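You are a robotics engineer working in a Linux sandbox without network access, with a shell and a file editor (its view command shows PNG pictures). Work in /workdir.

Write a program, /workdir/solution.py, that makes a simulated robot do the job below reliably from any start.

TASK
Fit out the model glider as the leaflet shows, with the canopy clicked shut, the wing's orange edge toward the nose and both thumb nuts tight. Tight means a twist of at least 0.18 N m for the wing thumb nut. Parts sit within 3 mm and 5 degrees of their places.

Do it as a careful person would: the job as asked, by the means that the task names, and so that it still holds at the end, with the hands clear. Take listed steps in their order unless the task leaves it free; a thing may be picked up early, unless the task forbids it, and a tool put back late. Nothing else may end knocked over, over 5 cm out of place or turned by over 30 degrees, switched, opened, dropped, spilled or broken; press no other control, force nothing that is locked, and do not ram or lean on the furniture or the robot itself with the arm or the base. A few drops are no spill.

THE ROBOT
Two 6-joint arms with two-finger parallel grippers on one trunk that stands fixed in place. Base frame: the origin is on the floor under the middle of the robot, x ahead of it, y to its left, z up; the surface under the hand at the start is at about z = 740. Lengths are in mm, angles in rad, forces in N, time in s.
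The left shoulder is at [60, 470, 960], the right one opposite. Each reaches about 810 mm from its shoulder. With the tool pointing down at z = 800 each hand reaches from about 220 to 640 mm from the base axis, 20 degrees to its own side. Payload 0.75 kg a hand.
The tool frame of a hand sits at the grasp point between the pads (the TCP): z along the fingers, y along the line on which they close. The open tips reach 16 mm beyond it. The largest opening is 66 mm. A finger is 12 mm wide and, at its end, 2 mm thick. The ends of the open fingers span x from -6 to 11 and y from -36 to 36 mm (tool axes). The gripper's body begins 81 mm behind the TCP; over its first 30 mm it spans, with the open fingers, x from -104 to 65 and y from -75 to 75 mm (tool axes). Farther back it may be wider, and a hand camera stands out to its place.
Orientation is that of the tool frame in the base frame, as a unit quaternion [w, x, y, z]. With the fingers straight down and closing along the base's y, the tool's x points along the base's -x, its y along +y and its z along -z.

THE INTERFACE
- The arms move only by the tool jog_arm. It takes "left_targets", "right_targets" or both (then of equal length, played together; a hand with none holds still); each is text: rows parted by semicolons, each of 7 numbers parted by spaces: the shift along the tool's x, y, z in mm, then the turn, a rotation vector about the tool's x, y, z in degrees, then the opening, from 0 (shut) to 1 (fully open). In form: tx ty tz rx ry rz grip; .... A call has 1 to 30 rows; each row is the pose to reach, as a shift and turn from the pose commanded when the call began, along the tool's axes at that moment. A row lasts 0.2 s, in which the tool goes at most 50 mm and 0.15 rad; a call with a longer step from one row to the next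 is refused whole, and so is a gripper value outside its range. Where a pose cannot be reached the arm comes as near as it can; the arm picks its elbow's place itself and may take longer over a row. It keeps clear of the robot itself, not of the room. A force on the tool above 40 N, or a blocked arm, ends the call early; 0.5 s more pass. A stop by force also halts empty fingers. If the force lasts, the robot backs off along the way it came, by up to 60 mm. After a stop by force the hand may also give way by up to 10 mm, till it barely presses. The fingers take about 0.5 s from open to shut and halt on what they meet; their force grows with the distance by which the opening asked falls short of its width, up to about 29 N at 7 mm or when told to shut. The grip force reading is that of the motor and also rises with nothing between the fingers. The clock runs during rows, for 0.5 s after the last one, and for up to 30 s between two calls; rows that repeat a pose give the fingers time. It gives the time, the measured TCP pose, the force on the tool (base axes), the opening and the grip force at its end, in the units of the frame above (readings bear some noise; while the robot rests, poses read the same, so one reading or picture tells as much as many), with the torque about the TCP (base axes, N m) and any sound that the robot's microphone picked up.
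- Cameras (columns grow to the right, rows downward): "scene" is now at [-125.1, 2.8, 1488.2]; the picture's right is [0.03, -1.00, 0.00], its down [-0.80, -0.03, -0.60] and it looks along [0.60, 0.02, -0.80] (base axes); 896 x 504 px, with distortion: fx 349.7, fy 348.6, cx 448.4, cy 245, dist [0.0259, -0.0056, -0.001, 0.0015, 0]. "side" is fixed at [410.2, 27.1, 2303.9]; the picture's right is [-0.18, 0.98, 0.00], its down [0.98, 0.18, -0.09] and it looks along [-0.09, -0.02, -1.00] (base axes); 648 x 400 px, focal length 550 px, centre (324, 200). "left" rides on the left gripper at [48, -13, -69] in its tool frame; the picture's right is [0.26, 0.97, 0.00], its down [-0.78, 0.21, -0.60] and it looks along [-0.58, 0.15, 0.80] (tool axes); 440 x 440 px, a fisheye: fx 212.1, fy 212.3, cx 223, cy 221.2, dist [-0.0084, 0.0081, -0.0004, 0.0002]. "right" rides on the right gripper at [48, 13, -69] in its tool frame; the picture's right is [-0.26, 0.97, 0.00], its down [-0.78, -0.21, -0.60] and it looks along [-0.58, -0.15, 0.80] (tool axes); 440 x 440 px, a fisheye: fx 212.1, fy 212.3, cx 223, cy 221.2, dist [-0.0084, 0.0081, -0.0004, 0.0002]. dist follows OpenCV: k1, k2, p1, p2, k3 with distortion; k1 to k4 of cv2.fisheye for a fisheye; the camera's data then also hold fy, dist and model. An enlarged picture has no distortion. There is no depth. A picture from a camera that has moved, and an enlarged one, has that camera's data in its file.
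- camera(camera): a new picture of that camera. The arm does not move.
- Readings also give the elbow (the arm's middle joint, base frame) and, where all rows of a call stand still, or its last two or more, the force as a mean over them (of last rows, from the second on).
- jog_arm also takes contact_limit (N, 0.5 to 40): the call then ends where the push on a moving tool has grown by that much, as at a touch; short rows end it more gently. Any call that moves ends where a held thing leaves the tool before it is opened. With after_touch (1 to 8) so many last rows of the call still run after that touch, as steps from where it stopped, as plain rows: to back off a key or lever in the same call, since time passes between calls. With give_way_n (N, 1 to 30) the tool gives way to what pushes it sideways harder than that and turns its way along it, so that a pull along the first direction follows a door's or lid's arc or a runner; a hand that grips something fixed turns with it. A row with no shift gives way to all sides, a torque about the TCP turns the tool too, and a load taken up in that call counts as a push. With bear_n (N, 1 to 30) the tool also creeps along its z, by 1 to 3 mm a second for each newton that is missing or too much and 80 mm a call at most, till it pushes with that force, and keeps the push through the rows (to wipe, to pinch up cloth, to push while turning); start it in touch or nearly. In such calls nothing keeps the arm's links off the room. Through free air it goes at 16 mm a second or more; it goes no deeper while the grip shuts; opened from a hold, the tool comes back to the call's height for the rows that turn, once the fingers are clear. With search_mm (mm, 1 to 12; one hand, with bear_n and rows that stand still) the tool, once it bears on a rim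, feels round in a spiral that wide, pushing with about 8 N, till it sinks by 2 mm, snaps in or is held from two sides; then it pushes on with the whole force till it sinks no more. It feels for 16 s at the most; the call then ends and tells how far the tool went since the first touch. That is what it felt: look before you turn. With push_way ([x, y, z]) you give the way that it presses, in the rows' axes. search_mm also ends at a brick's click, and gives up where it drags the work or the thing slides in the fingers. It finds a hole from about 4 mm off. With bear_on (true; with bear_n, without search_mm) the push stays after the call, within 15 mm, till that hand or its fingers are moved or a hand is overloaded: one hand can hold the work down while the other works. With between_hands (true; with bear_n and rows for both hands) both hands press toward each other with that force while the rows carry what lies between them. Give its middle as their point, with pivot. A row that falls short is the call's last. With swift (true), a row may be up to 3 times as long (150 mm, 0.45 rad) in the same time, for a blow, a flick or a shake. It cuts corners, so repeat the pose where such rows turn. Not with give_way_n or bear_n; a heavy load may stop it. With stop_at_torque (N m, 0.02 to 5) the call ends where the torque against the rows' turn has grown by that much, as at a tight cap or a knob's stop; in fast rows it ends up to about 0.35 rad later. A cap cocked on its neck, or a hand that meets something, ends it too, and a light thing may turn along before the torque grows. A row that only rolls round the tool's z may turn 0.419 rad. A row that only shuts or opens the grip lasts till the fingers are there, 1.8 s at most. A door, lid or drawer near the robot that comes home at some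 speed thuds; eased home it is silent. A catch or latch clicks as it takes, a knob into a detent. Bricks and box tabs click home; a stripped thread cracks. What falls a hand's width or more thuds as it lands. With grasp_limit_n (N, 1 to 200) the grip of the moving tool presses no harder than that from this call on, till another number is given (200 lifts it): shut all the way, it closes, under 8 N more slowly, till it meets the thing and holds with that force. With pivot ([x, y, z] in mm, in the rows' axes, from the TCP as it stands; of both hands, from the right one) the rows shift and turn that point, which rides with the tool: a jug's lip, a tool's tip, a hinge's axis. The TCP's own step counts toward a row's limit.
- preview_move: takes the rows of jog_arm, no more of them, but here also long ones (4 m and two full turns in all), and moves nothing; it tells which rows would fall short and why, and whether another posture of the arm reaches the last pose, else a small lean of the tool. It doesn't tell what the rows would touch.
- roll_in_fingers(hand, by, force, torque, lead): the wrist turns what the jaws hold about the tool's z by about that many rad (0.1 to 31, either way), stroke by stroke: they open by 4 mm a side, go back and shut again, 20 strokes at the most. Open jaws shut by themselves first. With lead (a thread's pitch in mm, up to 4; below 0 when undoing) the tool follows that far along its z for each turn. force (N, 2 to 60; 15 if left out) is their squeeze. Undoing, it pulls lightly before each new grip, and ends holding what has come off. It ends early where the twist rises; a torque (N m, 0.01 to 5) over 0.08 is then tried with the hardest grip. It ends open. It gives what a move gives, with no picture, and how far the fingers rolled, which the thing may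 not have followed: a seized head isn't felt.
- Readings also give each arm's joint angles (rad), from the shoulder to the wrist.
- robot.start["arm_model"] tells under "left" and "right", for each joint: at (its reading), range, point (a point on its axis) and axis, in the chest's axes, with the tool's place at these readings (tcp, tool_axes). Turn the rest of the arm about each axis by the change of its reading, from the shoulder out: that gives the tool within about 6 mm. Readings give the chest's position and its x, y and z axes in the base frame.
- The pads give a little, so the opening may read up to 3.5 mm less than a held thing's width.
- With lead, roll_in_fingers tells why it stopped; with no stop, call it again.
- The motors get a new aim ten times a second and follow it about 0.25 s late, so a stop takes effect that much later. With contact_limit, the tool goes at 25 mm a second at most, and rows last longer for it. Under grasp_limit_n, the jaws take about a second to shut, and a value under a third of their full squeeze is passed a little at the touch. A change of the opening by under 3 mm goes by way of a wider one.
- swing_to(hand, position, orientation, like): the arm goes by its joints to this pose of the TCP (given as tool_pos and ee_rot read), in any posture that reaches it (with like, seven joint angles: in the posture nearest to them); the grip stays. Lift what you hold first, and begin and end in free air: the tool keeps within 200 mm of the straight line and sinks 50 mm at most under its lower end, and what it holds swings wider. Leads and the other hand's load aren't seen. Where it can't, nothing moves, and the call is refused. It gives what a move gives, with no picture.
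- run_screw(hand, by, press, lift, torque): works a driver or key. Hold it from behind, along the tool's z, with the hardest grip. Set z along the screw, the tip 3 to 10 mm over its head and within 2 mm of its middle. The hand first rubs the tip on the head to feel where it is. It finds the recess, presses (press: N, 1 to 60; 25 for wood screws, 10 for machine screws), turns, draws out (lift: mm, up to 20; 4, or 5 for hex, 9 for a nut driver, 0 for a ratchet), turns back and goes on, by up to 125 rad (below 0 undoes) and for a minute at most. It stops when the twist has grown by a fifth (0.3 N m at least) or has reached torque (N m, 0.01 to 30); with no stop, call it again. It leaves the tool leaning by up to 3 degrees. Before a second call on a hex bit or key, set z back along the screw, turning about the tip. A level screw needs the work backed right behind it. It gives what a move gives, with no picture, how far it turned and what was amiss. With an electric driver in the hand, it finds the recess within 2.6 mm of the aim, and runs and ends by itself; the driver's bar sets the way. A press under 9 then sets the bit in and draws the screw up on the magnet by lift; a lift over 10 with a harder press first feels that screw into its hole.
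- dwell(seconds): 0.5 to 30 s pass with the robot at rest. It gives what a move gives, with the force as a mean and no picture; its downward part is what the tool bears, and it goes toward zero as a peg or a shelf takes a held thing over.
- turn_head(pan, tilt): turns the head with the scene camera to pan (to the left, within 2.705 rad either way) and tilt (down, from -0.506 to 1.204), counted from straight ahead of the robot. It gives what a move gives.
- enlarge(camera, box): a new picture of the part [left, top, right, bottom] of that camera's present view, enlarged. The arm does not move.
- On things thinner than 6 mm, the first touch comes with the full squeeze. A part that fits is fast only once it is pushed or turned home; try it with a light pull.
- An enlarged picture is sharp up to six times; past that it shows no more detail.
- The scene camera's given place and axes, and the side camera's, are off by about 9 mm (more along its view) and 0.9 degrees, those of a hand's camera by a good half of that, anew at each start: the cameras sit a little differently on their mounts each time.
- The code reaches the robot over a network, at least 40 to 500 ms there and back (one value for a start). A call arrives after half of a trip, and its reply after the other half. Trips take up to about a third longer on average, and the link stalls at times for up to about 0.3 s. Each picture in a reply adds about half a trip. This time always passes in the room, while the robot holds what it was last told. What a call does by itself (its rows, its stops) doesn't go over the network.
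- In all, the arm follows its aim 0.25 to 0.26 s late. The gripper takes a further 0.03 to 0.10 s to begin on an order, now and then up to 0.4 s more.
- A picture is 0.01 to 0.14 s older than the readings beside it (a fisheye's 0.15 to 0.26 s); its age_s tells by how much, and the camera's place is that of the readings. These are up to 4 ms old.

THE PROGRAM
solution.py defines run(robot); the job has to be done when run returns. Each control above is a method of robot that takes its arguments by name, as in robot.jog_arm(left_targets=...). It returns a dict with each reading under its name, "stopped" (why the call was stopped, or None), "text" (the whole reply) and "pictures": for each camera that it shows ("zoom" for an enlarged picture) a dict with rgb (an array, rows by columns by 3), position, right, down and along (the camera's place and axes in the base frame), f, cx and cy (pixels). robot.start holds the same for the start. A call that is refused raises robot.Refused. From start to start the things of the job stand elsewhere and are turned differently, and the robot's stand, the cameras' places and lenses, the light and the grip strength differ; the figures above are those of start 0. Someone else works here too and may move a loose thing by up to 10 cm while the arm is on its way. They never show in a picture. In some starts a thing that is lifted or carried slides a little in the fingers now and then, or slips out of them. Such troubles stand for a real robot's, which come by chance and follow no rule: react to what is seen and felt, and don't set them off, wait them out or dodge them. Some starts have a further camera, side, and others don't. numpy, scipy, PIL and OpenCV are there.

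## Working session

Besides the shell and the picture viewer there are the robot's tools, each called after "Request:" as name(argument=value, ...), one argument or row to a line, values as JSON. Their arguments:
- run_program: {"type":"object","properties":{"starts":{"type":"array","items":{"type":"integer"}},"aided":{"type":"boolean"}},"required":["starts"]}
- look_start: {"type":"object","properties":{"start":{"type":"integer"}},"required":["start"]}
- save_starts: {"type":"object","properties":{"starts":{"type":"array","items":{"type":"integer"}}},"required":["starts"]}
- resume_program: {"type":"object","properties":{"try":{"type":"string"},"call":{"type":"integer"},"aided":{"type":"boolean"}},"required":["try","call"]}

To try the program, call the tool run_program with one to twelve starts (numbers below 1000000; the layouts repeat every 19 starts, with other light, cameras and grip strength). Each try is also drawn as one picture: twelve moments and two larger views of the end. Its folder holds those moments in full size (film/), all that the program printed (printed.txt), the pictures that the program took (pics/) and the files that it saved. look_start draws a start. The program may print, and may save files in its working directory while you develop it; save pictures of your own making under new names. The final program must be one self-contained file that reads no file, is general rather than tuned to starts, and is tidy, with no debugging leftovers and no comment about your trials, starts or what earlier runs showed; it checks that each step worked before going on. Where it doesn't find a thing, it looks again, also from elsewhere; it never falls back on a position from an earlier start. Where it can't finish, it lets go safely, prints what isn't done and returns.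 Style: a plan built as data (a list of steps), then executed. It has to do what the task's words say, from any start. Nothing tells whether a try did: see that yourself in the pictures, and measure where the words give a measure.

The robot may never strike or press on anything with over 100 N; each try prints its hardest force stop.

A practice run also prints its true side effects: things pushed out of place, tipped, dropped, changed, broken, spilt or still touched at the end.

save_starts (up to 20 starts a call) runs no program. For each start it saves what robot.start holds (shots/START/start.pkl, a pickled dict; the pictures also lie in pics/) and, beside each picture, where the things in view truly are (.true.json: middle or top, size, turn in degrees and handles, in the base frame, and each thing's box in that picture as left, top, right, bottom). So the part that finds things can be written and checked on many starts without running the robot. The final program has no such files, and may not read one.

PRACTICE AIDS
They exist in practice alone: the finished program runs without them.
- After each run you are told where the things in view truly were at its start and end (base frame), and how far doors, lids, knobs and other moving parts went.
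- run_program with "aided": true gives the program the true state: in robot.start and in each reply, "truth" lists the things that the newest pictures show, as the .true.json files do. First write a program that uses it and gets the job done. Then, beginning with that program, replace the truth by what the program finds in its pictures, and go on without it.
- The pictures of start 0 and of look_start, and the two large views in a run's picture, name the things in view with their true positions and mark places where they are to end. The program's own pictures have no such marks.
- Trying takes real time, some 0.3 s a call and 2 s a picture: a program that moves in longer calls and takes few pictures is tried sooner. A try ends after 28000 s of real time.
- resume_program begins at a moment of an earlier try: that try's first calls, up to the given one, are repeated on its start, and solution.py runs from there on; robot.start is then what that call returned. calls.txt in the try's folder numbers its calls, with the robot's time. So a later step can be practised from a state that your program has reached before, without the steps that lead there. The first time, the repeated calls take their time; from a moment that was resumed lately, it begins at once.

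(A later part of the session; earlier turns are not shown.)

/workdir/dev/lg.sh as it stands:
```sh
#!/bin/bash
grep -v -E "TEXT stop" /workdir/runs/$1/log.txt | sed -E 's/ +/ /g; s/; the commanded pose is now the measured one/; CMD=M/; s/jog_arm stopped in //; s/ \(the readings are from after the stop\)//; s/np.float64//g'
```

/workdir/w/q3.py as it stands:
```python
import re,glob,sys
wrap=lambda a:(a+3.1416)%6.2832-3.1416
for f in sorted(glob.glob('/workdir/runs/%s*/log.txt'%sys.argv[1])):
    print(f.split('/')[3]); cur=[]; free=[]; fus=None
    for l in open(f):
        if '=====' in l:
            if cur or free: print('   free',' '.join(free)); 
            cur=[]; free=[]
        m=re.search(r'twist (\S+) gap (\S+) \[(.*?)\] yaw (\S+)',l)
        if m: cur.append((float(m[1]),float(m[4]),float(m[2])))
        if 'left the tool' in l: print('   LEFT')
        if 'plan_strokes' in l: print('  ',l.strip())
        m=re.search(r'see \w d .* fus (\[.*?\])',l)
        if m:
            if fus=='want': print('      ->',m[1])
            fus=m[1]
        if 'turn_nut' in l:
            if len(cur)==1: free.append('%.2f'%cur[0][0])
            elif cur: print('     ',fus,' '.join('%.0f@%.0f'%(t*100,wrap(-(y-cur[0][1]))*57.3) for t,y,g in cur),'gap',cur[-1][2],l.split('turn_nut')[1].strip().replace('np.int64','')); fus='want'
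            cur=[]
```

```bash
cd /workdir; python3 w/q3.py 019 | cut -c1-260; for n in 77 81 85 90 92 76 80 82 83 86 88; do echo -n "$n: "; dev/lg.sh 019_start$n | grep "=====" | sed 's/^\[[0-9]* \([0-9]*\)\].*/\1/' | awk 'NR>1{printf "%d ",$1-p} {p=$1}'; echo; done
```

```text
019_start76
   [363 490] plan_strokes right 37 lean 0
      [3.4 -1.5 -0.3] 12@0 12@0 gap 24.1 out 5.62 angle 270 twist 0.00 friction 0.17
      -> [2.9 -1.9 -0.4]
      [2.9 -1.9 -0.4] 16@0 16@0 gap 23.2 out 5.14 angle 270 twist 0.00 friction 0.17
      -> [0.7 -3 -1.7]
      [0.7 -3 -1.7] 13@0 13@0 gap 23.2 out 4.14 angle 270 twist 0.00 friction 0.16
      -> [-1.2 -4 -2.6]
      [-1.2 -4 -2.6] 13@0 13@0 gap 23.2 out 3.41 angle 270 twist 0.00 friction 0.16
      -> [-3.7 -4.9 -3.9]
      [-3.7 -4.9 -3.9] 11@0 11@0 gap 23.2 out 2.81 angle 270 twist 0.00 friction 0.15
      -> [-5.5 -5.7 -4.8]
      [-5.5 -5.7 -4.8] 13@0 13@0 gap 23.2 out 2.1 angle 270 twist 0.00 friction 0.15
      -> [-7.5 -6 -5.8]
      [-7.5 -6 -5.8] 16@0 16@0 gap 23.2 out 1.3 angle 270 twist 0.00 friction 0.15
      -> [-9.9 -6.9 -7.1]
      [-9.9 -6.9 -7.1] 17@0 17@0 gap 23.2 out 0.0 angle 270 twist 0.00 friction 0.15
      -> [-11.5 -6.9 -7.9]
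      [-11.5 -6.9 -7.9] -24@0 25@0 30@2 21@3 31@4 32@6 30@7 34@8 40@10 35@11 38@13 47@14 48@16 gap 23.2 out 0.0 angle 30 twist 0.30 friction 0.15
      -> [-11.3 -6 -7.8]
   [518 791] plan_strokes right 37 lean 0
      [-11.8 -6 -7.7] 14@0 14@0 gap 23.2 out 5.79 angle 270 twist 0.00 friction 0.15
      -> [-11.6 -5.6 -7.7]
      [-11.6 -5.6 -7.7] 16@0 16@0 gap 22.9 out 5.08 angle 270 twist 0.00 friction 0.15
      -> [-13.2 -7 -7.8]
      [-13.2 -7 -7.8] 17@0 17@0 gap 23.2 out 4.57 angle 270 twist 0.00 friction 0.15
      -> [-15.5 -7.9 -8.6]
      [-15.5 -7.9 -8.6] 18@0 18@0 gap 23.2 out 3.79 angle 270 twist 0.00 friction 0.15
      -> [-17.2 -9.2 -8.8]
      [-17.2 -9.2 -8.8] 12@0 12@0 gap 22.9 out 3.09 angle 270 twist 0.00 friction 0.15
      -> [-18.6 -10.1 -8.9]
      [-18.6 -10.1 -8.9] 11@0 11@0 gap 23.2 out 2.31 angle 270 twist 0.00 friction 0.15
      -> [-20.5 -11.2 -9.4]
      [-20.5 -11.2 -9.4] 11@0 11@0 gap 23.2 out 1.51 angle 270 twist 0.00 friction 0.15
      -> [-23.2 -12.2 -10.1]
      [-23.2 -12.2 -10.1] 25@0 25@0 gap 23.2 out 0.78 angle 270 twist 0.00 friction 0.15
      -> [-25.4 -14.4 -10.4]
      [-25.4 -14.4 -10.4] -25@0 21@0 27@2 21@3 28@4 15@6 33@7 36@9 31@10 32@11 41@13 33@14 40@15 41@17 41@18 49@20 gap 23.2 out 0.32 angle 30 twist 0.28 friction 0.15
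      -> [-25.7 -14.6 -10.5]
019_start77
   LEFT
   [562 805] plan_strokes right 37 lean 0
      [-23.9 -23.7 -22.9] 14@0 14@0 gap 23.2 out 5.75 angle 270 twist 0.00 friction 0.18
      -> [-25.2 -24.3 -23.4]
      [-25.2 -24.3 -23.4] 15@0 15@0 gap 23.0 out 5.5 angle 270 twist 0.00 friction 0.17
      -> [-26.9 -23.8 -24.5]
      [-26.9 -23.8 -24.5] 13@0 13@0 gap 23.2 out 4.41 angle 270 twist 0.00 friction 0.16
      -> [-29.6 -23.5 -25.8]
      [-29.6 -23.5 -25.8] 17@0 17@0 gap 23.0 out 3.58 angle 270 twist 0.00 friction 0.17
      -> [-32.1 -23 -27.1]
      [-32.1 -23 -27.1] 17@0 17@0 gap 23.2 out 2.51 angle 270 twist 0.00 friction 0.17
      -> [-33.6 -22.3 -27.9]
      [-33.6 -22.3 -27.9] 13@0 13@0 gap 23.0 out 1.81 angle 270 twist 0.00 friction 0.16
      -> [-34.3 -20.6 -28.5]
      [-34.3 -20.6 -28.5] 13@0 13@0 gap 23.2 out 0.96 angle 270 twist 0.00 friction 0.16
      -> [-36.7 -20.1 -29.8]
      [-36.7 -20.1 -29.8] 21@0 21@0 gap 23.2 out 0.26 angle 270 twist 0.00 friction 0.16
      -> [-39.4 -19.7 -31]
      [-39.4 -19.7 -31] -24@0 27@0 33@2 34@3 46@4 42@6 45@7 gap 23.5 out 0.0 angle 30 twist 0.28 friction 0.16
      -> [-39.6 -19.1 -31.1]
   [716 1105] plan_strokes right 37 lean 0
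      [-39.9 -18.6 -31.1] 17@0 17@0 gap 23.2 out 4.29 angle 270 twist 0.00 friction 0.16
      -> [-39.8 -18.5 -31.3]
      [-39.8 -18.5 -31.3] 16@0 16@0 gap 23.0 out 4.04 angle 270 twist 0.00 friction 0.16
      -> [-43 -18.5 -32.1]
      [-43 -18.5 -32.1] 17@0 17@0 gap 23.0 out 3.79 angle 270 twist 0.00 friction 0.16
      -> [-45.6 -19 -32.5]
      [-45.6 -19 -32.5] 14@0 14@0 gap 23.2 out 3.43 angle 270 twist 0.00 friction 0.16
      -> [-48.4 -21 -32.1]
      [-48.4 -21 -32.1] 13@0 13@0 gap 23.2 out 2.74 angle 270 twist 0.00 friction 0.16
      -> [-50.8 -21.1 -32.6]
      [-50.8 -21.1 -32.6] 16@0 16@0 gap 23.0 out 1.8 angle 270 twist 0.00 friction 0.16
      -> [-52.4 -21.7 -32.7]
      [-52.4 -21.7 -32.7] 10@0 10@0 gap 23.2 out 1.02 angle 270 twist 0.00 friction 0.16
      -> [-53.9 -22.5 -32.8]
      [-53.9 -22.5 -32.8] 18@0 18@0 gap 23.2 out 0.33 angle 270 twist 0.00 friction 0.16
      -> [-55.2 -23.2 -32.8]
      [-55.2 -23.2 -32.8] -27@0 17@-0 26@1 31@3 34@4 33@6 39@7 35@9 39@10 50@11 gap 23.2 out 0.0 angle 22 twist 0.28 friction 0.16
      -> [-55.3 -23.1 -32.9]
019_start80
   [417 615] plan_strokes right 37 lean 0
      [1.7 -1.9 1.6] 11@0 11@0 gap 25.0 out 5.61 angle 270 twist 0.00 friction 0.17
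      -> [2 -2 1.6]
      [2 -2 1.6] 16@0 16@0 gap 25.0 out 5.1 angle 270 twist 0.00 friction 0.17
      -> [0.6 -2.8 1]
      [0.6 -2.8 1] 16@0 16@0 gap 25.0 out 4.46 angle 270 twist 0.00 friction 0.17
      -> [-0.4 -3.6 0.2]
      [-0.4 -3.6 0.2] 11@0 11@0 gap 23.4 out 3.48 angle 270 twist 0.00 friction 0.16
      -> [-0.6 -3.7 0.2]
      [-0.6 -3.7 0.2] 15@0 15@0 gap 23.4 out 2.66 angle 270 twist 0.00 friction 0.16
      -> [-3.3 -5.1 -1.2]
      [-3.3 -5.1 -1.2] 18@0 18@0 gap 23.4 out 1.87 angle 270 twist 0.00 friction 0.16
      -> [-4.5 -5.6 -1.7]
      [-4.5 -5.6 -1.7] 15@0 15@0 gap 23.4 out 0.93 angle 270 twist 0.00 friction 0.16
      -> [-6.4 -6.6 -2.9]
      [-6.4 -6.6 -2.9] 14@0 14@0 gap 23.4 out 0.59 angle 270 twist 0.00 friction 0.16
      -> [-6.4 -6.5 -3]
      [-6.4 -6.5 -3] -22@0 27@0 29@2 32@3 38@4 36@6 35@7 38@9 41@10 41@11 41@13 48@14 gap 23.7 out 0.0 angle 52 twist 0.27 friction 0.16
      -> [-7.6 -6.9 -3.8]
   [576 958] plan_strokes right 37 lean 0
      [-8 -6.4 -3.7] 14@0 14@0 gap 23.4 out 5.55 angle 270 twist 0.00 friction 0.16
      -> [-7.8 -6.5 -3.8]
      [-7.8 -6.5 -3.8] 14@0 14@0 gap 23.0 out 4.77 angle 270 twist 0.00 friction 0.15
      -> [-7.9 -6.3 -3.8]
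      [-7.9 -6.3 -3.8] 17@0 17@0 gap 23.2 out 4.0 angle 270 twist 0.00 friction 0.16
      -> [-8.1 -6.4 -3.8]
      [-8.1 -6.4 -3.8] 15@0 15@0 gap 23.4 out 3.57 angle 270 twist 0.00 friction 0.16
      -> [-10.4 -8.5 -4.3]
      [-10.4 -8.5 -4.3] 19@0 19@0 gap 23.0 out 2.66 angle 270 twist 0.00 friction 0.16
      -> [-11 -8.7 -4.5]
      [-11 -8.7 -4.5] 12@0 12@0 gap 23.2 out 1.92 angle 270 twist 0.00 friction 0.15
      -> [-11.3 -9 -4.5]
      [-11.3 -9 -4.5] 15@0 15@0 gap 23.4 out 1.23 angle 270 twist 0.00 friction 0.15
      -> [-13 -10.2 -4.7]
      [-13 -10.2 -4.7] 14@0 14@0 gap 23.0 out 0.52 angle 270 twist 0.00 friction 0.15
      -> [-13.3 -10.4 -4.9]
      [-13.3 -10.4 -4.9] -31@0 19@-0 31@2 38@3 31@4 33@6 40@7 39@8 37@10 37@11 45@12 46@14 gap 23.5 out 0.0 angle 45 twist 0.27 friction 0.15
      -> [-13.3 -10.4 -5]
019_start81
   LEFT
   [719 1248] plan_strokes right 37 lean 0
      [-10.8 -113.3 1.5] 17@0 17@0 gap 25.1 out 5.55 angle 270 twist 0.00 friction 0.19
      -> [-11.1 -113.2 1.5]
      [-11.1 -113.2 1.5] 18@0 18@0 gap 24.7 out 5.24 angle 270 twist 0.00 friction 0.19
      -> [-12.9 -114 0.4]
      [-12.9 -114 0.4] 14@0 14@0 gap 24.3 out 4.38 angle 270 twist 0.00 friction 0.18
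      -> [-13.2 -113.8 0.5]
      [-13.2 -113.8 0.5] 14@0 14@0 gap 23.2 out 3.75 angle 270 twist 0.00 friction 0.17
      -> [-14.4 -114.4 -0.1]
      [-14.4 -114.4 -0.1] 13@0 13@0 gap 23.2 out 3.07 angle 270 twist 0.00 friction 0.17
      -> [-15.6 -114.8 -0.6]
      [-15.6 -114.8 -0.6] 13@0 13@0 gap 23.6 out 2.11 angle 270 twist 0.00 friction 0.16
      -> [-18 -115.6 -1.9]
      [-18 -115.6 -1.9] 11@0 11@0 gap 23.6 out 1.21 angle 270 twist 0.00 friction 0.16
      -> [-20.4 -116.5 -3.2]
      [-20.4 -116.5 -3.2] 12@0 12@0 gap 23.2 out 0.61 angle 270 twist 0.00 friction 0.15
      -> [-20.6 -116.1 -3.3]
      [-20.6 -116.1 -3.3] -34@0 28@0 36@1 32@3 36@4 38@5 40@7 39@8 44@10 gap 23.6 out 0.0 angle 60 twist 0.26 friction 0.15
      -> [-20.9 -116.1 -3.5]
   [870 1615] plan_strokes right 37 lean 0
      [-20.7 -115.9 -3.4] 11@0 11@0 gap 24.3 out 5.38 angle 270 twist 0.00 friction 0.15
      -> [-20.6 -116.1 -3.4]
      [-20.6 -116.1 -3.4] 18@0 18@0 gap 23.2 out 5.03 angle 270 twist 0.00 friction 0.15
      -> [-20.8 -116.1 -3.5]
      [-20.8 -116.1 -3.5] 12@0 12@0 gap 23.2 out 4.08 angle 270 twist 0.00 friction 0.15
      -> [-21.6 -116.3 -3.8]
      [-21.6 -116.3 -3.8] 16@0 16@0 gap 23.2 out 3.34 angle 270 twist 0.00 friction 0.15
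      -> [-21.8 -116.4 -3.9]
      [-21.8 -116.4 -3.9] 22@0 22@0 gap 23.2 out 2.61 angle 270 twist 0.00 friction 0.15
      -> [-25.1 -118.7 -5]
      [-25.1 -118.7 -5] 15@0 15@0 gap 23.2 out 1.7 angle 270 twist 0.00 friction 0.15
      -> [-25.2 -118.9 -5]
      [-25.2 -118.9 -5] 20@0 20@0 gap 23.2 out 1.21 angle 270 twist 0.00 friction 0.16
      -> [-27.6 -119.8 -5.7]
      [-27.6 -119.8 -5.7] 21@0 21@0 gap 23.2 out 0.27 angle 270 twist 0.00 friction 0.16
      -> [-30.5 -121 -6.6]
      [-30.5 -121 -6.6] -21@0 14@-0 42@1 45@2 43@4 gap 23.2 out 0.0 angle 30 twist 0.28 friction 0.16
      -> [-30.8 -120.9 -6.7]
019_start82
   [446 668] plan_strokes right 37 lean 0
      [4.8 -3.4 -0.5] 9@0 9@0 gap 24.0 out 5.69 angle 270 twist 0.00 friction 0.16
      -> [4.9 -3.6 -0.5]
      [4.9 -3.6 -0.5] 14@0 14@0 gap 23.2 out 5.16 angle 270 twist 0.00 friction 0.16
      -> [4.9 -3.9 -0.6]
      [4.9 -3.9 -0.6] 17@0 17@0 gap 23.2 out 4.01 angle 270 twist 0.00 friction 0.16
      -> [4.6 -4.5 -0.8]
      [4.6 -4.5 -0.8] 9@0 9@0 gap 23.0 out 3.36 angle 270 twist 0.00 friction 0.15
      -> [4 -4.3 -1.1]
      [4 -4.3 -1.1] 11@0 11@0 gap 23.0 out 2.43 angle 270 twist 0.00 friction 0.14
      -> [1.7 -5.7 -2.3]
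      [1.7 -5.7 -2.3] 13@0 13@0 gap 23.0 out 1.69 angle 270 twist 0.00 friction 0.14
      -> [0.8 -6.4 -2.7]
      [0.8 -6.4 -2.7] 12@0 12@0 gap 23.0 out 1.13 angle 270 twist 0.00 friction 0.14
      -> [-0.4 -6.6 -3.2]
      [-0.4 -6.6 -3.2] 15@0 15@0 gap 23.0 out 0.18 angle 270 twist 0.00 friction 0.14
      -> [-1.1 -7.1 -3.6]
      [-1.1 -7.1 -3.6] -34@0 25@0 30@2 28@3 28@4 32@6 37@7 34@9 35@10 39@12 42@13 38@14 43@16 gap 23.5 out 0.0 angle 45 twist 0.27 friction 0.14
      -> [-2 -7.6 -4]
   [652 1106] plan_strokes right 37 lean 0
      [-2.8 -7.7 -4.3] 19@0 19@0 gap 25.0 out 5.43 angle 270 twist 0.00 friction 0.15
      -> [-2.6 -8.1 -4.2]
      [-2.6 -8.1 -4.2] 18@0 18@0 gap 24.8 out 5.18 angle 270 twist 0.00 friction 0.15
      -> [-2.6 -8.1 -4.1]
      [-2.6 -8.1 -4.1] 20@0 20@0 gap 24.8 out 4.13 angle 270 twist 0.00 friction 0.15
      -> [-3.4 -9.4 -4.1]
      [-3.4 -9.4 -4.1] 16@0 16@0 gap 23.0 out 3.65 angle 270 twist 0.00 friction 0.15
      -> [-5.6 -13.1 -4.1]
      [-5.6 -13.1 -4.1] 12@0 12@0 gap 23.0 out 2.98 angle 270 twist 0.00 friction 0.15
      -> [-6.6 -14.4 -4.1]
      [-6.6 -14.4 -4.1] 12@0 12@0 gap 23.0 out 2.0 angle 270 twist 0.00 friction 0.15
      -> [-8.2 -15.7 -4.5]
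      [-8.2 -15.7 -4.5] 11@0 11@0 gap 23.0 out 1.32 angle 270 twist 0.00 friction 0.15
      -> [-10.2 -17.8 -4.7]
      [-10.2 -17.8 -4.7] 11@0 11@0 gap 23.0 out 0.5 angle 270 twist 0.00 friction 0.14
      -> [-11.4 -19.8 -4.7]
      [-11.4 -19.8 -4.7] -28@0 26@0 28@2 27@3 18@5 33@6 33@7 32@8 38@10 43@11 43@13 gap 23.0 out 0.0 angle 52 twist 0.27 friction 0.14
      -> [-11.9 -20.2 -4.9]
019_start83
   [441 717] plan_strokes right 37 lean 0
      [3.6 -3.7 -1.1] 14@0 14@0 gap 23.3 out 4.73 angle 270 twist 0.00 friction 0.18
      -> [4.6 -3.1 -0.8]
      [4.6 -3.1 -0.8] 12@0 12@0 gap 23.0 out 4.48 angle 270 twist 0.00 friction 0.16
      -> [5.3 -1.9 -0.4]
      [5.3 -1.9 -0.4] 11@0 11@0 gap 23.0 out 3.58 angle 270 twist 0.00 friction 0.15
      -> [5.5 -1.3 -0.2]
      [5.5 -1.3 -0.2] 11@0 11@0 gap 23.0 out 3.05 angle 270 twist 0.00 friction 0.14
      -> [5.9 -0.6 0]
      [5.9 -0.6 0] 15@0 15@0 gap 23.0 out 2.16 angle 270 twist 0.00 friction 0.15
      -> [5.4 0.2 0]
      [5.4 0.2 0] 15@0 15@0 gap 23.0 out 1.1 angle 270 twist 0.00 friction 0.15
      -> [4.1 -0.1 -0.7]
      [4.1 -0.1 -0.7] 14@0 14@0 gap 23.0 out 0.57 angle 270 twist 0.00 friction 0.15
      -> [3.9 -0.1 -1]
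      [3.9 -0.1 -1] 20@0 20@0 gap 23.3 out 0.0 angle 270 twist 0.00 friction 0.15
      -> [2 -0.7 -2]
      [2 -0.7 -2] -16@0 25@0 24@1 27@3 29@4 33@6 35@7 32@9 36@10 43@11 38@13 42@14 gap 23.3 out 0.0 angle 45 twist 0.26 friction 0.15
      -> [1.8 -0.6 -2.2]
   [591 1083] plan_strokes right 37 lean 0
      [1.1 -0.2 -2] 16@0 16@0 gap 23.3 out 5.36 angle 270 twist 0.00 friction 0.15
      -> [0.1 -0.1 -2.5]
      [0.1 -0.1 -2.5] 7@0 7@0 gap 23.0 out 4.86 angle 270 twist 0.00 friction 0.15
      -> [-1.4 -0.6 -3]
      [-1.4 -0.6 -3] 17@0 17@0 gap 23.0 out 4.3 angle 270 twist 0.00 friction 0.15
      -> [-1.5 0.6 -3.3]
      [-1.5 0.6 -3.3] 18@0 18@0 gap 23.0 out 3.6 angle 270 twist 0.00 friction 0.15
      -> [-1.6 1.3 -3.5]
      [-1.6 1.3 -3.5] 17@0 17@0 gap 23.0 out 2.81 angle 270 twist 0.00 friction 0.15
      -> [-1.8 1.5 -3.6]
      [-1.8 1.5 -3.6] 12@0 12@0 gap 23.0 out 2.0 angle 270 twist 0.00 friction 0.15
      -> [-2.2 1.8 -3.8]
      [-2.2 1.8 -3.8] 16@0 16@0 gap 23.3 out 1.39 angle 270 twist 0.00 friction 0.15
      -> [-3.2 1.5 -4]
      [-3.2 1.5 -4] 20@0 20@0 gap 23.0 out 0.63 angle 270 twist 0.00 friction 0.15
      -> [-3.2 2 -4.2]
      [-3.2 2 -4.2] -27@0 32@0 29@2 29@3 32@4 30@6 34@7 36@9 33@10 36@12 39@13 40@14 46@16 gap 23.5 out 0.0 angle 38 twist 0.27 friction 0.15
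      -> [-3.5 2.6 -4.3]
019_start85
   [586 924] plan_strokes right 13 lean 18
      [-7.1 -91.2 -15.8] 13@0 13@0 gap 23.5 out 5.36 angle 90 twist 0.00 friction 0.18
      -> [-7.3 -91.2 -15.2]
      [-7.3 -91.2 -15.2] 11@0 11@0 gap 23.5 out 4.85 angle 90 twist 0.00 friction 0.16
      -> [-8.8 -92.4 -15.1]
      [-8.8 -92.4 -15.1] 15@0 15@0 gap 23.5 out 4.95 angle 90 twist 0.00 friction 0.16
      -> [-9.1 -92.3 -15]
      [-9.1 -92.3 -15] 20@0 20@0 gap 23.1 out 4.73 angle 90 twist 0.00 friction 0.17
      -> [-11 -93.2 -17.2]
      [-11 -93.2 -17.2] 17@0 17@0 gap 23.3 out 4.98 angle 90 twist 0.00 friction 0.17
      -> [-8.7 -92.2 -15.5]
      [-8.7 -92.2 -15.5] 15@0 15@0 gap 23.3 out 4.03 angle 90 twist 0.00 friction 0.16
      -> [-9.4 -92.9 -16.6]
      [-9.4 -92.9 -16.6] 18@0 18@0 gap 23.1 out 4.28 angle 90 twist 0.00 friction 0.17
      -> [-11 -93.1 -17.4]
      [-11 -93.1 -17.4] 19@0 19@0 gap 23.1 out 4.53 angle 90 twist 0.00 friction 0.17
      -> [-11 -92.5 -17.1]
      [-11 -92.5 -17.1] 17@0 17@0 gap 23.3 out 3.38 angle 90 twist 0.00 friction 0.17
      -> [-11.5 -93.4 -17.4]
      [-11.5 -93.4 -17.4] 21@0 21@0 gap 23.3 out 3.63 angle 90 twist 0.00 friction 0.17
      -> [-11.7 -93 -16.2]
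      [-11.7 -93 -16.2] 12@0 12@0 gap 23.3 out 3.32 angle 90 twist 0.00 friction 0.17
      -> [-12.7 -93 -16.7]
      [-12.7 -93 -16.7] 15@0 15@0 gap 23.3 out 2.49 angle 90 twist 0.00 friction 0.17
      -> [-13.1 -93.4 -18.3]
      [-13.1 -93.4 -18.3] 16@0 16@0 gap 23.1 out 2.74 angle 90 twist 0.00 friction 0.17
      -> [-16.5 -94.4 -19.8]
      [-16.5 -94.4 -19.8] 12@0 12@0 gap 23.3 out 2.83 angle 90 twist 0.00 friction 0.16
      -> [-16.4 -93 -19.6]
      [-16.4 -93 -19.6] 13@0 13@0 gap 23.3 out 1.7 angle 90 twist 0.00 friction 0.16
      -> [-17.5 -94.6 -20.3]
      [-17.5 -94.6 -20.3] 17@0 17@0 gap 23.1 out 1.95 angle 90 twist 0.00 friction 0.16
      -> [-18.5 -94.6 -20.7]
      [-18.5 -94.6 -20.7] 13@0 13@0 gap 23.1 out 2.02 angle 90 twist 0.00 friction 0.16
      -> [-21.6 -95.3 -21.9]
      [-21.6 -95.3 -21.9] 13@0 13@0 gap 23.3 out 1.52 angle 90 twist 0.00 friction 0.16
      -> [-21.6 -95.3 -22.2]
      [-21.6 -95.3 -22.2] 16@0 16@0 gap 23.3 out 1.48 angle 90 twist 0.00 friction 0.16
      -> [-22.1 -95.4 -21.1]
      [-22.1 -95.4 -21.1] 18@0 18@0 gap 23.5 out 0.5 angle 90 twist 0.00 friction 0.16
      -> [-20.9 -95.4 -20.7]
      [-20.9 -95.4 -20.7] 17@0 17@0 gap 23.3 out 0.21 angle 90 twist 0.00 friction 0.16
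      -> [-21 -95.7 -20.4]
      [-21 -95.7 -20.4] 17@0 17@0 gap 23.3 out 0.08 angle 90 twist 0.00 friction 0.16
      -> [-21 -95.8 -20.4]
      [-21 -95.8 -20.4] 13@0 13@0 gap 23.3 out 0.0 angle 90 twist 0.00 friction 0.16
      -> [-21.2 -95.8 -20.4]
      [-21.2 -95.8 -20.4] 31@0 31@0 24@2 22@3 27@5 37@6 41@7 31@9 30@10 41@12 38@13 35@15 46@16 35@17 35@19 31@20 gap 24.0 out 0.0 angle 90 twist 0.24 friction 0.16
      -> [-21.5 -95.6 -21.8]
   [857 1408] plan_strokes right 23 lean 6
      [-21.2 -96.1 -20.5] 16@0 16@0 gap 23.5 out 5.73 angle 165 twist 0.00 friction 0.16
      -> [-22 -96.1 -21.8]
      [-22 -96.1 -21.8] 18@0 18@0 gap 24.7 out 5.52 angle 165 twist 0.00 friction 0.16
      -> [-22.8 -96.7 -21.7]
      [-22.8 -96.7 -21.7] 19@0 19@0 gap 24.8 out 5.56 angle 165 twist 0.00 friction 0.16
      -> [-22.9 -96.7 -21.7]
      [-22.9 -96.7 -21.7] 18@0 18@0 gap 23.3 out 4.67 angle 165 twist 0.00 friction 0.16
      -> [-22.7 -96.5 -21.7]
      [-22.7 -96.5 -21.7] 16@0 16@0 gap 24.5 out 4.28 angle 165 twist 0.00 friction 0.16
      -> [-23.4 -97.1 -21.8]
      [-23.4 -97.1 -21.8] 14@0 14@0 gap 24.7 out 3.61 angle 165 twist 0.00 friction 0.16
      -> [-24.2 -97.7 -21.6]
      [-24.2 -97.7 -21.6] 12@0 12@0 gap 23.3 out 3.1 angle 165 twist 0.00 friction 0.16
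      -> [-24.4 -97.8 -21.7]
      [-24.4 -97.8 -21.7] 15@0 15@0 gap 24.7 out 2.57 angle 165 twist 0.00 friction 0.16
      -> [-24.9 -98.3 -21.7]
      [-24.9 -98.3 -21.7] 16@0 16@0 gap 24.7 out 2.19 angle 165 twist 0.00 friction 0.16
      -> [-24.8 -98.2 -21.7]
      [-24.8 -98.2 -21.7] 14@0 14@0 gap 23.1 out 1.71 angle 165 twist 0.00 friction 0.16
      -> [-25.9 -98.8 -21.8]
      [-25.9 -98.8 -21.8] 16@0 16@0 gap 24.5 out 1.2 angle 165 twist 0.00 friction 0.16
      -> [-28.4 -101.5 -21.4]
      [-28.4 -101.5 -21.4] 14@0 14@0 gap 24.8 out 0.73 angle 165 twist 0.00 friction 0.16
      -> [-28.7 -102.3 -21.2]
      [-28.7 -102.3 -21.2] 14@0 14@0 gap 23.3 out 0.36 angle 165 twist 0.00 friction 0.16
      -> [-28.4 -102.1 -21.1]
      [-28.4 -102.1 -21.1] -18@0 28@0 26@1 27@3 29@4 30@6 26@7 29@9 30@10 24@12 24@13 20@15 15@16 21@18 22@19 20@21 22@21 15@23 18@25 12@26 11@28 5@29 11@31 7@32 12@33 29@35 23@36 29@37 36@39 35@40 gap 23.3 out 0.24 angle 98 twist 0.17 friction 0.16
      -> [-29 -102.8 -21.1]
      [-29 -102.8 -21.1] 1@0 12@1 7@3 7@4 17@5 28@7 32@8 40@9 47@10 45@12 gap 23.5 out 0.0 angle 15 twist 0.28 friction 0.16
      -> [-29 -102.9 -21.1]
019_start86
   [400 589] plan_strokes right 37 lean 0
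      [-10.3 -89.7 1.3] 17@0 17@0 gap 23.0 out 5.37 angle 270 twist 0.00 friction 0.19
      -> [-10.7 -89.9 1.3]
      [-10.7 -89.9 1.3] 15@0 15@0 gap 23.2 out 5.08 angle 270 twist 0.00 friction 0.18
      -> [-11.8 -90.6 0.5]
      [-11.8 -90.6 0.5] 14@0 14@0 gap 23.2 out 4.14 angle 270 twist 0.00 friction 0.17
      -> [-12.8 -91 0]
      [-12.8 -91 0] 12@0 12@0 gap 23.4 out 3.19 angle 270 twist 0.00 friction 0.16
      -> [-14 -91.3 -0.6]
      [-14 -91.3 -0.6] 9@0 9@0 gap 23.2 out 2.5 angle 270 twist 0.00 friction 0.15
      -> [-15.7 -92 -1.5]
      [-15.7 -92 -1.5] 8@0 8@0 gap 23.2 out 1.71 angle 270 twist 0.00 friction 0.14
      -> [-18.2 -93.6 -2.8]
      [-18.2 -93.6 -2.8] 11@0 11@0 gap 23.2 out 0.98 angle 270 twist 0.00 friction 0.14
      -> [-20.6 -94.7 -4]
      [-20.6 -94.7 -4] 14@0 14@0 gap 23.2 out 0.53 angle 270 twist 0.00 friction 0.14
      -> [-20.9 -95.1 -4.2]
      [-20.9 -95.1 -4.2] -33@0 25@0 16@2 33@3 31@4 28@6 39@7 38@8 41@10 39@11 40@12 54@14 gap 23.4 out 0.0 angle 52 twist 0.33 friction 0.14
      -> [-21.1 -95 -4.4]
   [554 912] plan_strokes right 37 lean 0
      [-20.9 -95.2 -4.5] 16@0 16@0 gap 24.5 out 5.52 angle 270 twist 0.00 friction 0.14
      -> [-20.9 -95.2 -4.3]
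      [-20.9 -95.2 -4.3] 8@0 8@0 gap 23.2 out 4.78 angle 270 twist 0.00 friction 0.14
      -> [-20.9 -95.5 -4.5]
      [-20.9 -95.5 -4.5] 10@0 10@0 gap 23.0 out 4.12 angle 270 twist 0.00 friction 0.14
      -> [-21.2 -95.7 -4.6]
      [-21.2 -95.7 -4.6] 12@0 12@0 gap 23.0 out 3.45 angle 270 twist 0.00 friction 0.13
      -> [-21.3 -95.7 -4.6]
      [-21.3 -95.7 -4.6] 13@0 13@0 gap 23.0 out 2.56 angle 270 twist 0.00 friction 0.13
      -> [-21.6 -96 -4.6]
      [-21.6 -96 -4.6] 12@0 12@0 gap 23.0 out 1.98 angle 270 twist 0.00 friction 0.13
      -> [-21.8 -96.2 -4.7]
      [-21.8 -96.2 -4.7] 10@0 10@0 gap 23.2 out 1.23 angle 270 twist 0.00 friction 0.13
      -> [-22.1 -96.6 -4.7]
      [-22.1 -96.6 -4.7] 12@0 12@0 gap 23.0 out 0.46 angle 270 twist 0.00 friction 0.13
      -> [-22.4 -96.8 -4.7]
      [-22.4 -96.8 -4.7] -30@0 23@1 26@2 25@3 30@5 30@6 31@7 34@9 33@10 31@12 36@13 34@14 48@15 gap 23.4 out 0.0 angle 60 twist 0.28 friction 0.13
      -> [-22.7 -97.3 -4.8]
019_start88
   [438 803] plan_strokes right 37 lean 0
      [2.4 -1.2 0.5] 13@0 13@0 gap 23.0 out 5.39 angle 270 twist 0.00 friction 0.18
      -> [2.4 -1.1 0.4]
      [2.4 -1.1 0.4] 12@0 12@0 gap 23.0 out 4.92 angle 270 twist 0.00 friction 0.16
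      -> [2.4 -0.7 0.4]
      [2.4 -0.7 0.4] 10@0 10@0 gap 23.0 out 4.15 angle 270 twist 0.00 friction 0.15
      -> [2.2 -0.3 0.4]
      [2.2 -0.3 0.4] 12@0 12@0 gap 23.0 out 3.32 angle 270 twist 0.00 friction 0.15
      -> [1.1 -0.8 -0.1]
      [1.1 -0.8 -0.1] 16@0 16@0 gap 23.0 out 2.7 angle 270 twist 0.00 friction 0.15
      -> [-0.3 -1.5 -0.8]
      [-0.3 -1.5 -0.8] 13@0 13@0 gap 23.0 out 1.79 angle 270 twist 0.00 friction 0.15
      -> [-0.3 -1.3 -0.8]
      [-0.3 -1.3 -0.8] 17@0 17@0 gap 23.0 out 1.02 angle 270 twist 0.00 friction 0.15
      -> [-1.1 -1.9 -1.3]
      [-1.1 -1.9 -1.3] 19@0 19@0 gap 23.0 out 0.17 angle 270 twist 0.00 friction 0.15
      -> [-1 -1.8 -1.2]
      [-1 -1.8 -1.2] -19@0 22@0 20@1 25@3 20@4 32@6 33@7 23@8 28@10 33@11 27@13 36@14 34@16 42@17 39@19 38@20 38@21 37@23 35@24 39@26 39@27 35@29 36@30 35@32 gap 23.7 out 0.0 angle 60 twist 0.24 friction 0.15
      -> [-1.3 -1.5 -1.5]
   [607 1210] plan_strokes right 37 lean 0
      [-1.2 -2 -1.3] 10@0 10@0 gap 23.0 out 5.62 angle 270 twist 0.00 friction 0.15
      -> [-0.8 -1.7 -1.4]
      [-0.8 -1.7 -1.4] 11@0 11@0 gap 23.0 out 5.31 angle 270 twist 0.00 friction 0.14
      -> [-1 -1.2 -1.4]
      [-1 -1.2 -1.4] 9@0 9@0 gap 23.0 out 4.23 angle 270 twist 0.00 friction 0.14
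      -> [-0.9 -1.4 -1.4]
      [-0.9 -1.4 -1.4] 14@0 14@0 gap 23.0 out 3.66 angle 270 twist 0.00 friction 0.14
      -> [-0.9 -1.3 -1.5]
      [-0.9 -1.3 -1.5] 11@0 11@0 gap 23.0 out 2.94 angle 270 twist 0.00 friction 0.14
      -> [-1 -1.2 -1.5]
      [-1 -1.2 -1.5] 16@0 16@0 gap 23.0 out 2.3 angle 270 twist 0.00 friction 0.14
      -> [-1.1 -0.9 -1.6]
      [-1.1 -0.9 -1.6] 15@0 15@0 gap 23.0 out 1.47 angle 270 twist 0.00 friction 0.14
      -> [-1.2 -0.7 -1.6]
      [-1.2 -0.7 -1.6] 18@0 18@0 gap 23.0 out 0.58 angle 270 twist 0.00 friction 0.14
      -> [-1.3 -0.8 -1.7]
      [-1.3 -0.8 -1.7] -22@0 24@0 25@2 34@3 33@4 27@6 31@7 38@8 38@10 36@11 37@13 41@14 45@16 gap 23.2 out 0.0 angle 30 twist 0.27 friction 0.14
      -> [-1.3 -0.8 -1.8]
019_start90
   [436 668] plan_strokes right 37 lean 0
      [-8.2 -129.3 -9.6] 14@0 14@0 gap 23.0 out 4.49 angle 270 twist 0.00 friction 0.18
      -> [-8.8 -129.5 -8]
      [-8.8 -129.5 -8] 16@0 16@0 gap 23.0 out 4.24 angle 270 twist 0.00 friction 0.18
      -> [-9.6 -128.6 -8]
      [-9.6 -128.6 -8] 18@0 18@0 gap 23.2 out 2.85 angle 270 twist 0.00 friction 0.18
      -> [-9.8 -128.3 -8.3]
      [-9.8 -128.3 -8.3] 17@0 17@0 gap 23.2 out 2.11 angle 270 twist 0.00 friction 0.18
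      -> [-8.9 -127.6 -8.3]
      [-8.9 -127.6 -8.3] 18@0 18@0 gap 23.0 out 1.43 angle 270 twist 0.00 friction 0.18
      -> [-7.6 -127.1 -8.1]
      [-7.6 -127.1 -8.1] 16@0 16@0 gap 23.0 out 0.88 angle 270 twist 0.00 friction 0.17
      -> [-7.2 -126.2 -8]
      [-7.2 -126.2 -8] 17@0 17@0 gap 23.0 out 0.45 angle 270 twist 0.00 friction 0.17
      -> [-7.6 -125.5 -8.3]
      [-7.6 -125.5 -8.3] 18@0 18@0 gap 23.2 out 0.0 angle 270 twist 0.00 friction 0.18
      -> [-6.8 -124.4 -8]
      [-6.8 -124.4 -8] -25@0 25@0 29@1 32@3 33@4 38@6 37@7 41@9 39@10 50@11 47@12 gap 23.0 out 0.0 angle 45 twist 0.28 friction 0.18
      -> [-7.3 -123.6 -8.3]
019_start91
019_start92
   [404 643] plan_strokes right 37 lean 0
      [-11.5 -149.8 -11.3] 11@0 11@0 gap 24.9 out 4.73 angle 270 twist 0.00 friction 0.17
      -> [-12.6 -150.9 -11.8]
      [-12.6 -150.9 -11.8] 9@0 9@0 gap 24.9 out 4.12 angle 270 twist 0.00 friction 0.15
      -> [-13.8 -151.6 -12.4]
      [-13.8 -151.6 -12.4] 11@0 11@0 gap 24.6 out 3.4 angle 270 twist 0.00 friction 0.14
      -> [-15.3 -152.6 -13.2]
      [-15.3 -152.6 -13.2] 15@0 15@0 gap 23.2 out 2.99 angle 270 twist 0.00 friction 0.14
      -> [-16.1 -153.1 -13.5]
      [-16.1 -153.1 -13.5] 11@0 11@0 gap 22.9 out 1.89 angle 270 twist 0.00 friction 0.14
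      -> [-18.1 -154.3 -14.6]
      [-18.1 -154.3 -14.6] 17@0 17@0 gap 22.9 out 1.11 angle 270 twist 0.00 friction 0.14
      -> [-20.1 -155.3 -15.5]
      [-20.1 -155.3 -15.5] 11@0 11@0 gap 22.9 out 0.68 angle 270 twist 0.00 friction 0.14
      -> [-20.2 -155.4 -15.5]
      [-20.2 -155.4 -15.5] 9@0 9@0 gap 22.9 out 0.12 angle 270 twist 0.00 friction 0.13
      -> [-21.2 -156.4 -16]
      [-21.2 -156.4 -16] -32@0 28@0 27@2 28@3 36@5 29@6 38@7 35@9 42@10 38@11 46@13 gap 23.2 out 0.0 angle 68 twist 0.29 friction 0.13
      -> [-22.2 -157.5 -16.5]
   [558 987] plan_strokes right 37 lean 0
      [-22.1 -157.2 -16.7] 10@0 10@0 gap 23.2 out 4.72 angle 270 twist 0.00 friction 0.13
      -> [-21.8 -157.5 -16.7]
      [-21.8 -157.5 -16.7] 12@0 12@0 gap 22.9 out 4.47 angle 270 twist 0.00 friction 0.13
      -> [-22.1 -158.2 -16.5]
      [-22.1 -158.2 -16.5] 15@0 15@0 gap 22.9 out 3.77 angle 270 twist 0.00 friction 0.13
      -> [-24.7 -162.2 -15.8]
      [-24.7 -162.2 -15.8] 11@0 11@0 gap 22.9 out 3.08 angle 270 twist 0.00 friction 0.13
      -> [-25.8 -163.6 -15.8]
      [-25.8 -163.6 -15.8] 9@0 9@0 gap 22.9 out 2.41 angle 270 twist 0.00 friction 0.13
      -> [-26.1 -164.1 -15.7]
      [-26.1 -164.1 -15.7] 11@0 11@0 gap 22.9 out 1.57 angle 270 twist 0.00 friction 0.13
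      -> [-26.1 -164 -15.7]
      [-26.1 -164 -15.7] 16@0 16@0 gap 22.9 out 0.94 angle 270 twist 0.00 friction 0.13
      -> [-26 -164.7 -15.5]
      [-26 -164.7 -15.5] 12@0 12@0 gap 22.9 out 0.17 angle 270 twist 0.00 friction 0.13
      -> [-26.3 -165.1 -15.4]
      [-26.3 -165.1 -15.4] -31@0 31@0 37@2 41@3 36@4 42@6 gap 23.2 out 0.0 angle 60 twist 0.27 friction 0.13
      -> [-26.3 -165.7 -15.3]
77: 16 21 64 109 128 90 65 0 37 60 68 83 24 40 258 42 258 0 83 88 20 8 8 3 3 7 
81: 19 30 108 68 498 66 85 0 45 84 86 61 52 46 311 56 303 0 91 98 80 7 4 8 7 9 
85: 19 32 60 51 64 217 82 0 0 79 70 60 148 42 428 56 395 0 81 190 
90: 16 31 45 104 58 54 66 0 0 72 67 55 46 54 271 
92: 18 31 64 78 48 47 96 0 0 57 62 48 49 45 297 47 275 0 102 87 41 3 3 8 11 8 
76: 16 22 45 47 47 48 71 0 0 57 55 38 0 44 259 42 255 0 85 125 39 7 2 7 5 8 
80: 16 23 111 45 49 50 83 0 0 65 66 54 0 53 297 46 285 0 89 86 0 8 3 10 10 8 
82: 17 63 99 34 88 49 90 0 0 67 64 45 0 52 288 150 282 0 83 90 31 7 3 7 6 5 
83: 17 32 67 98 62 55 75 0 43 63 84 58 0 63 310 56 299 0 103 91 0 100 7 12 5 8 
86: 16 27 38 37 76 52 65 0 0 76 58 52 43 49 283 40 243 0 79 76 29 3 2 7 7 7 
88: 19 37 56 143 57 74 87 0 52 69 92 57 0 60 344 63 312 0 104 101 0 8 4 13 10 10 
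```

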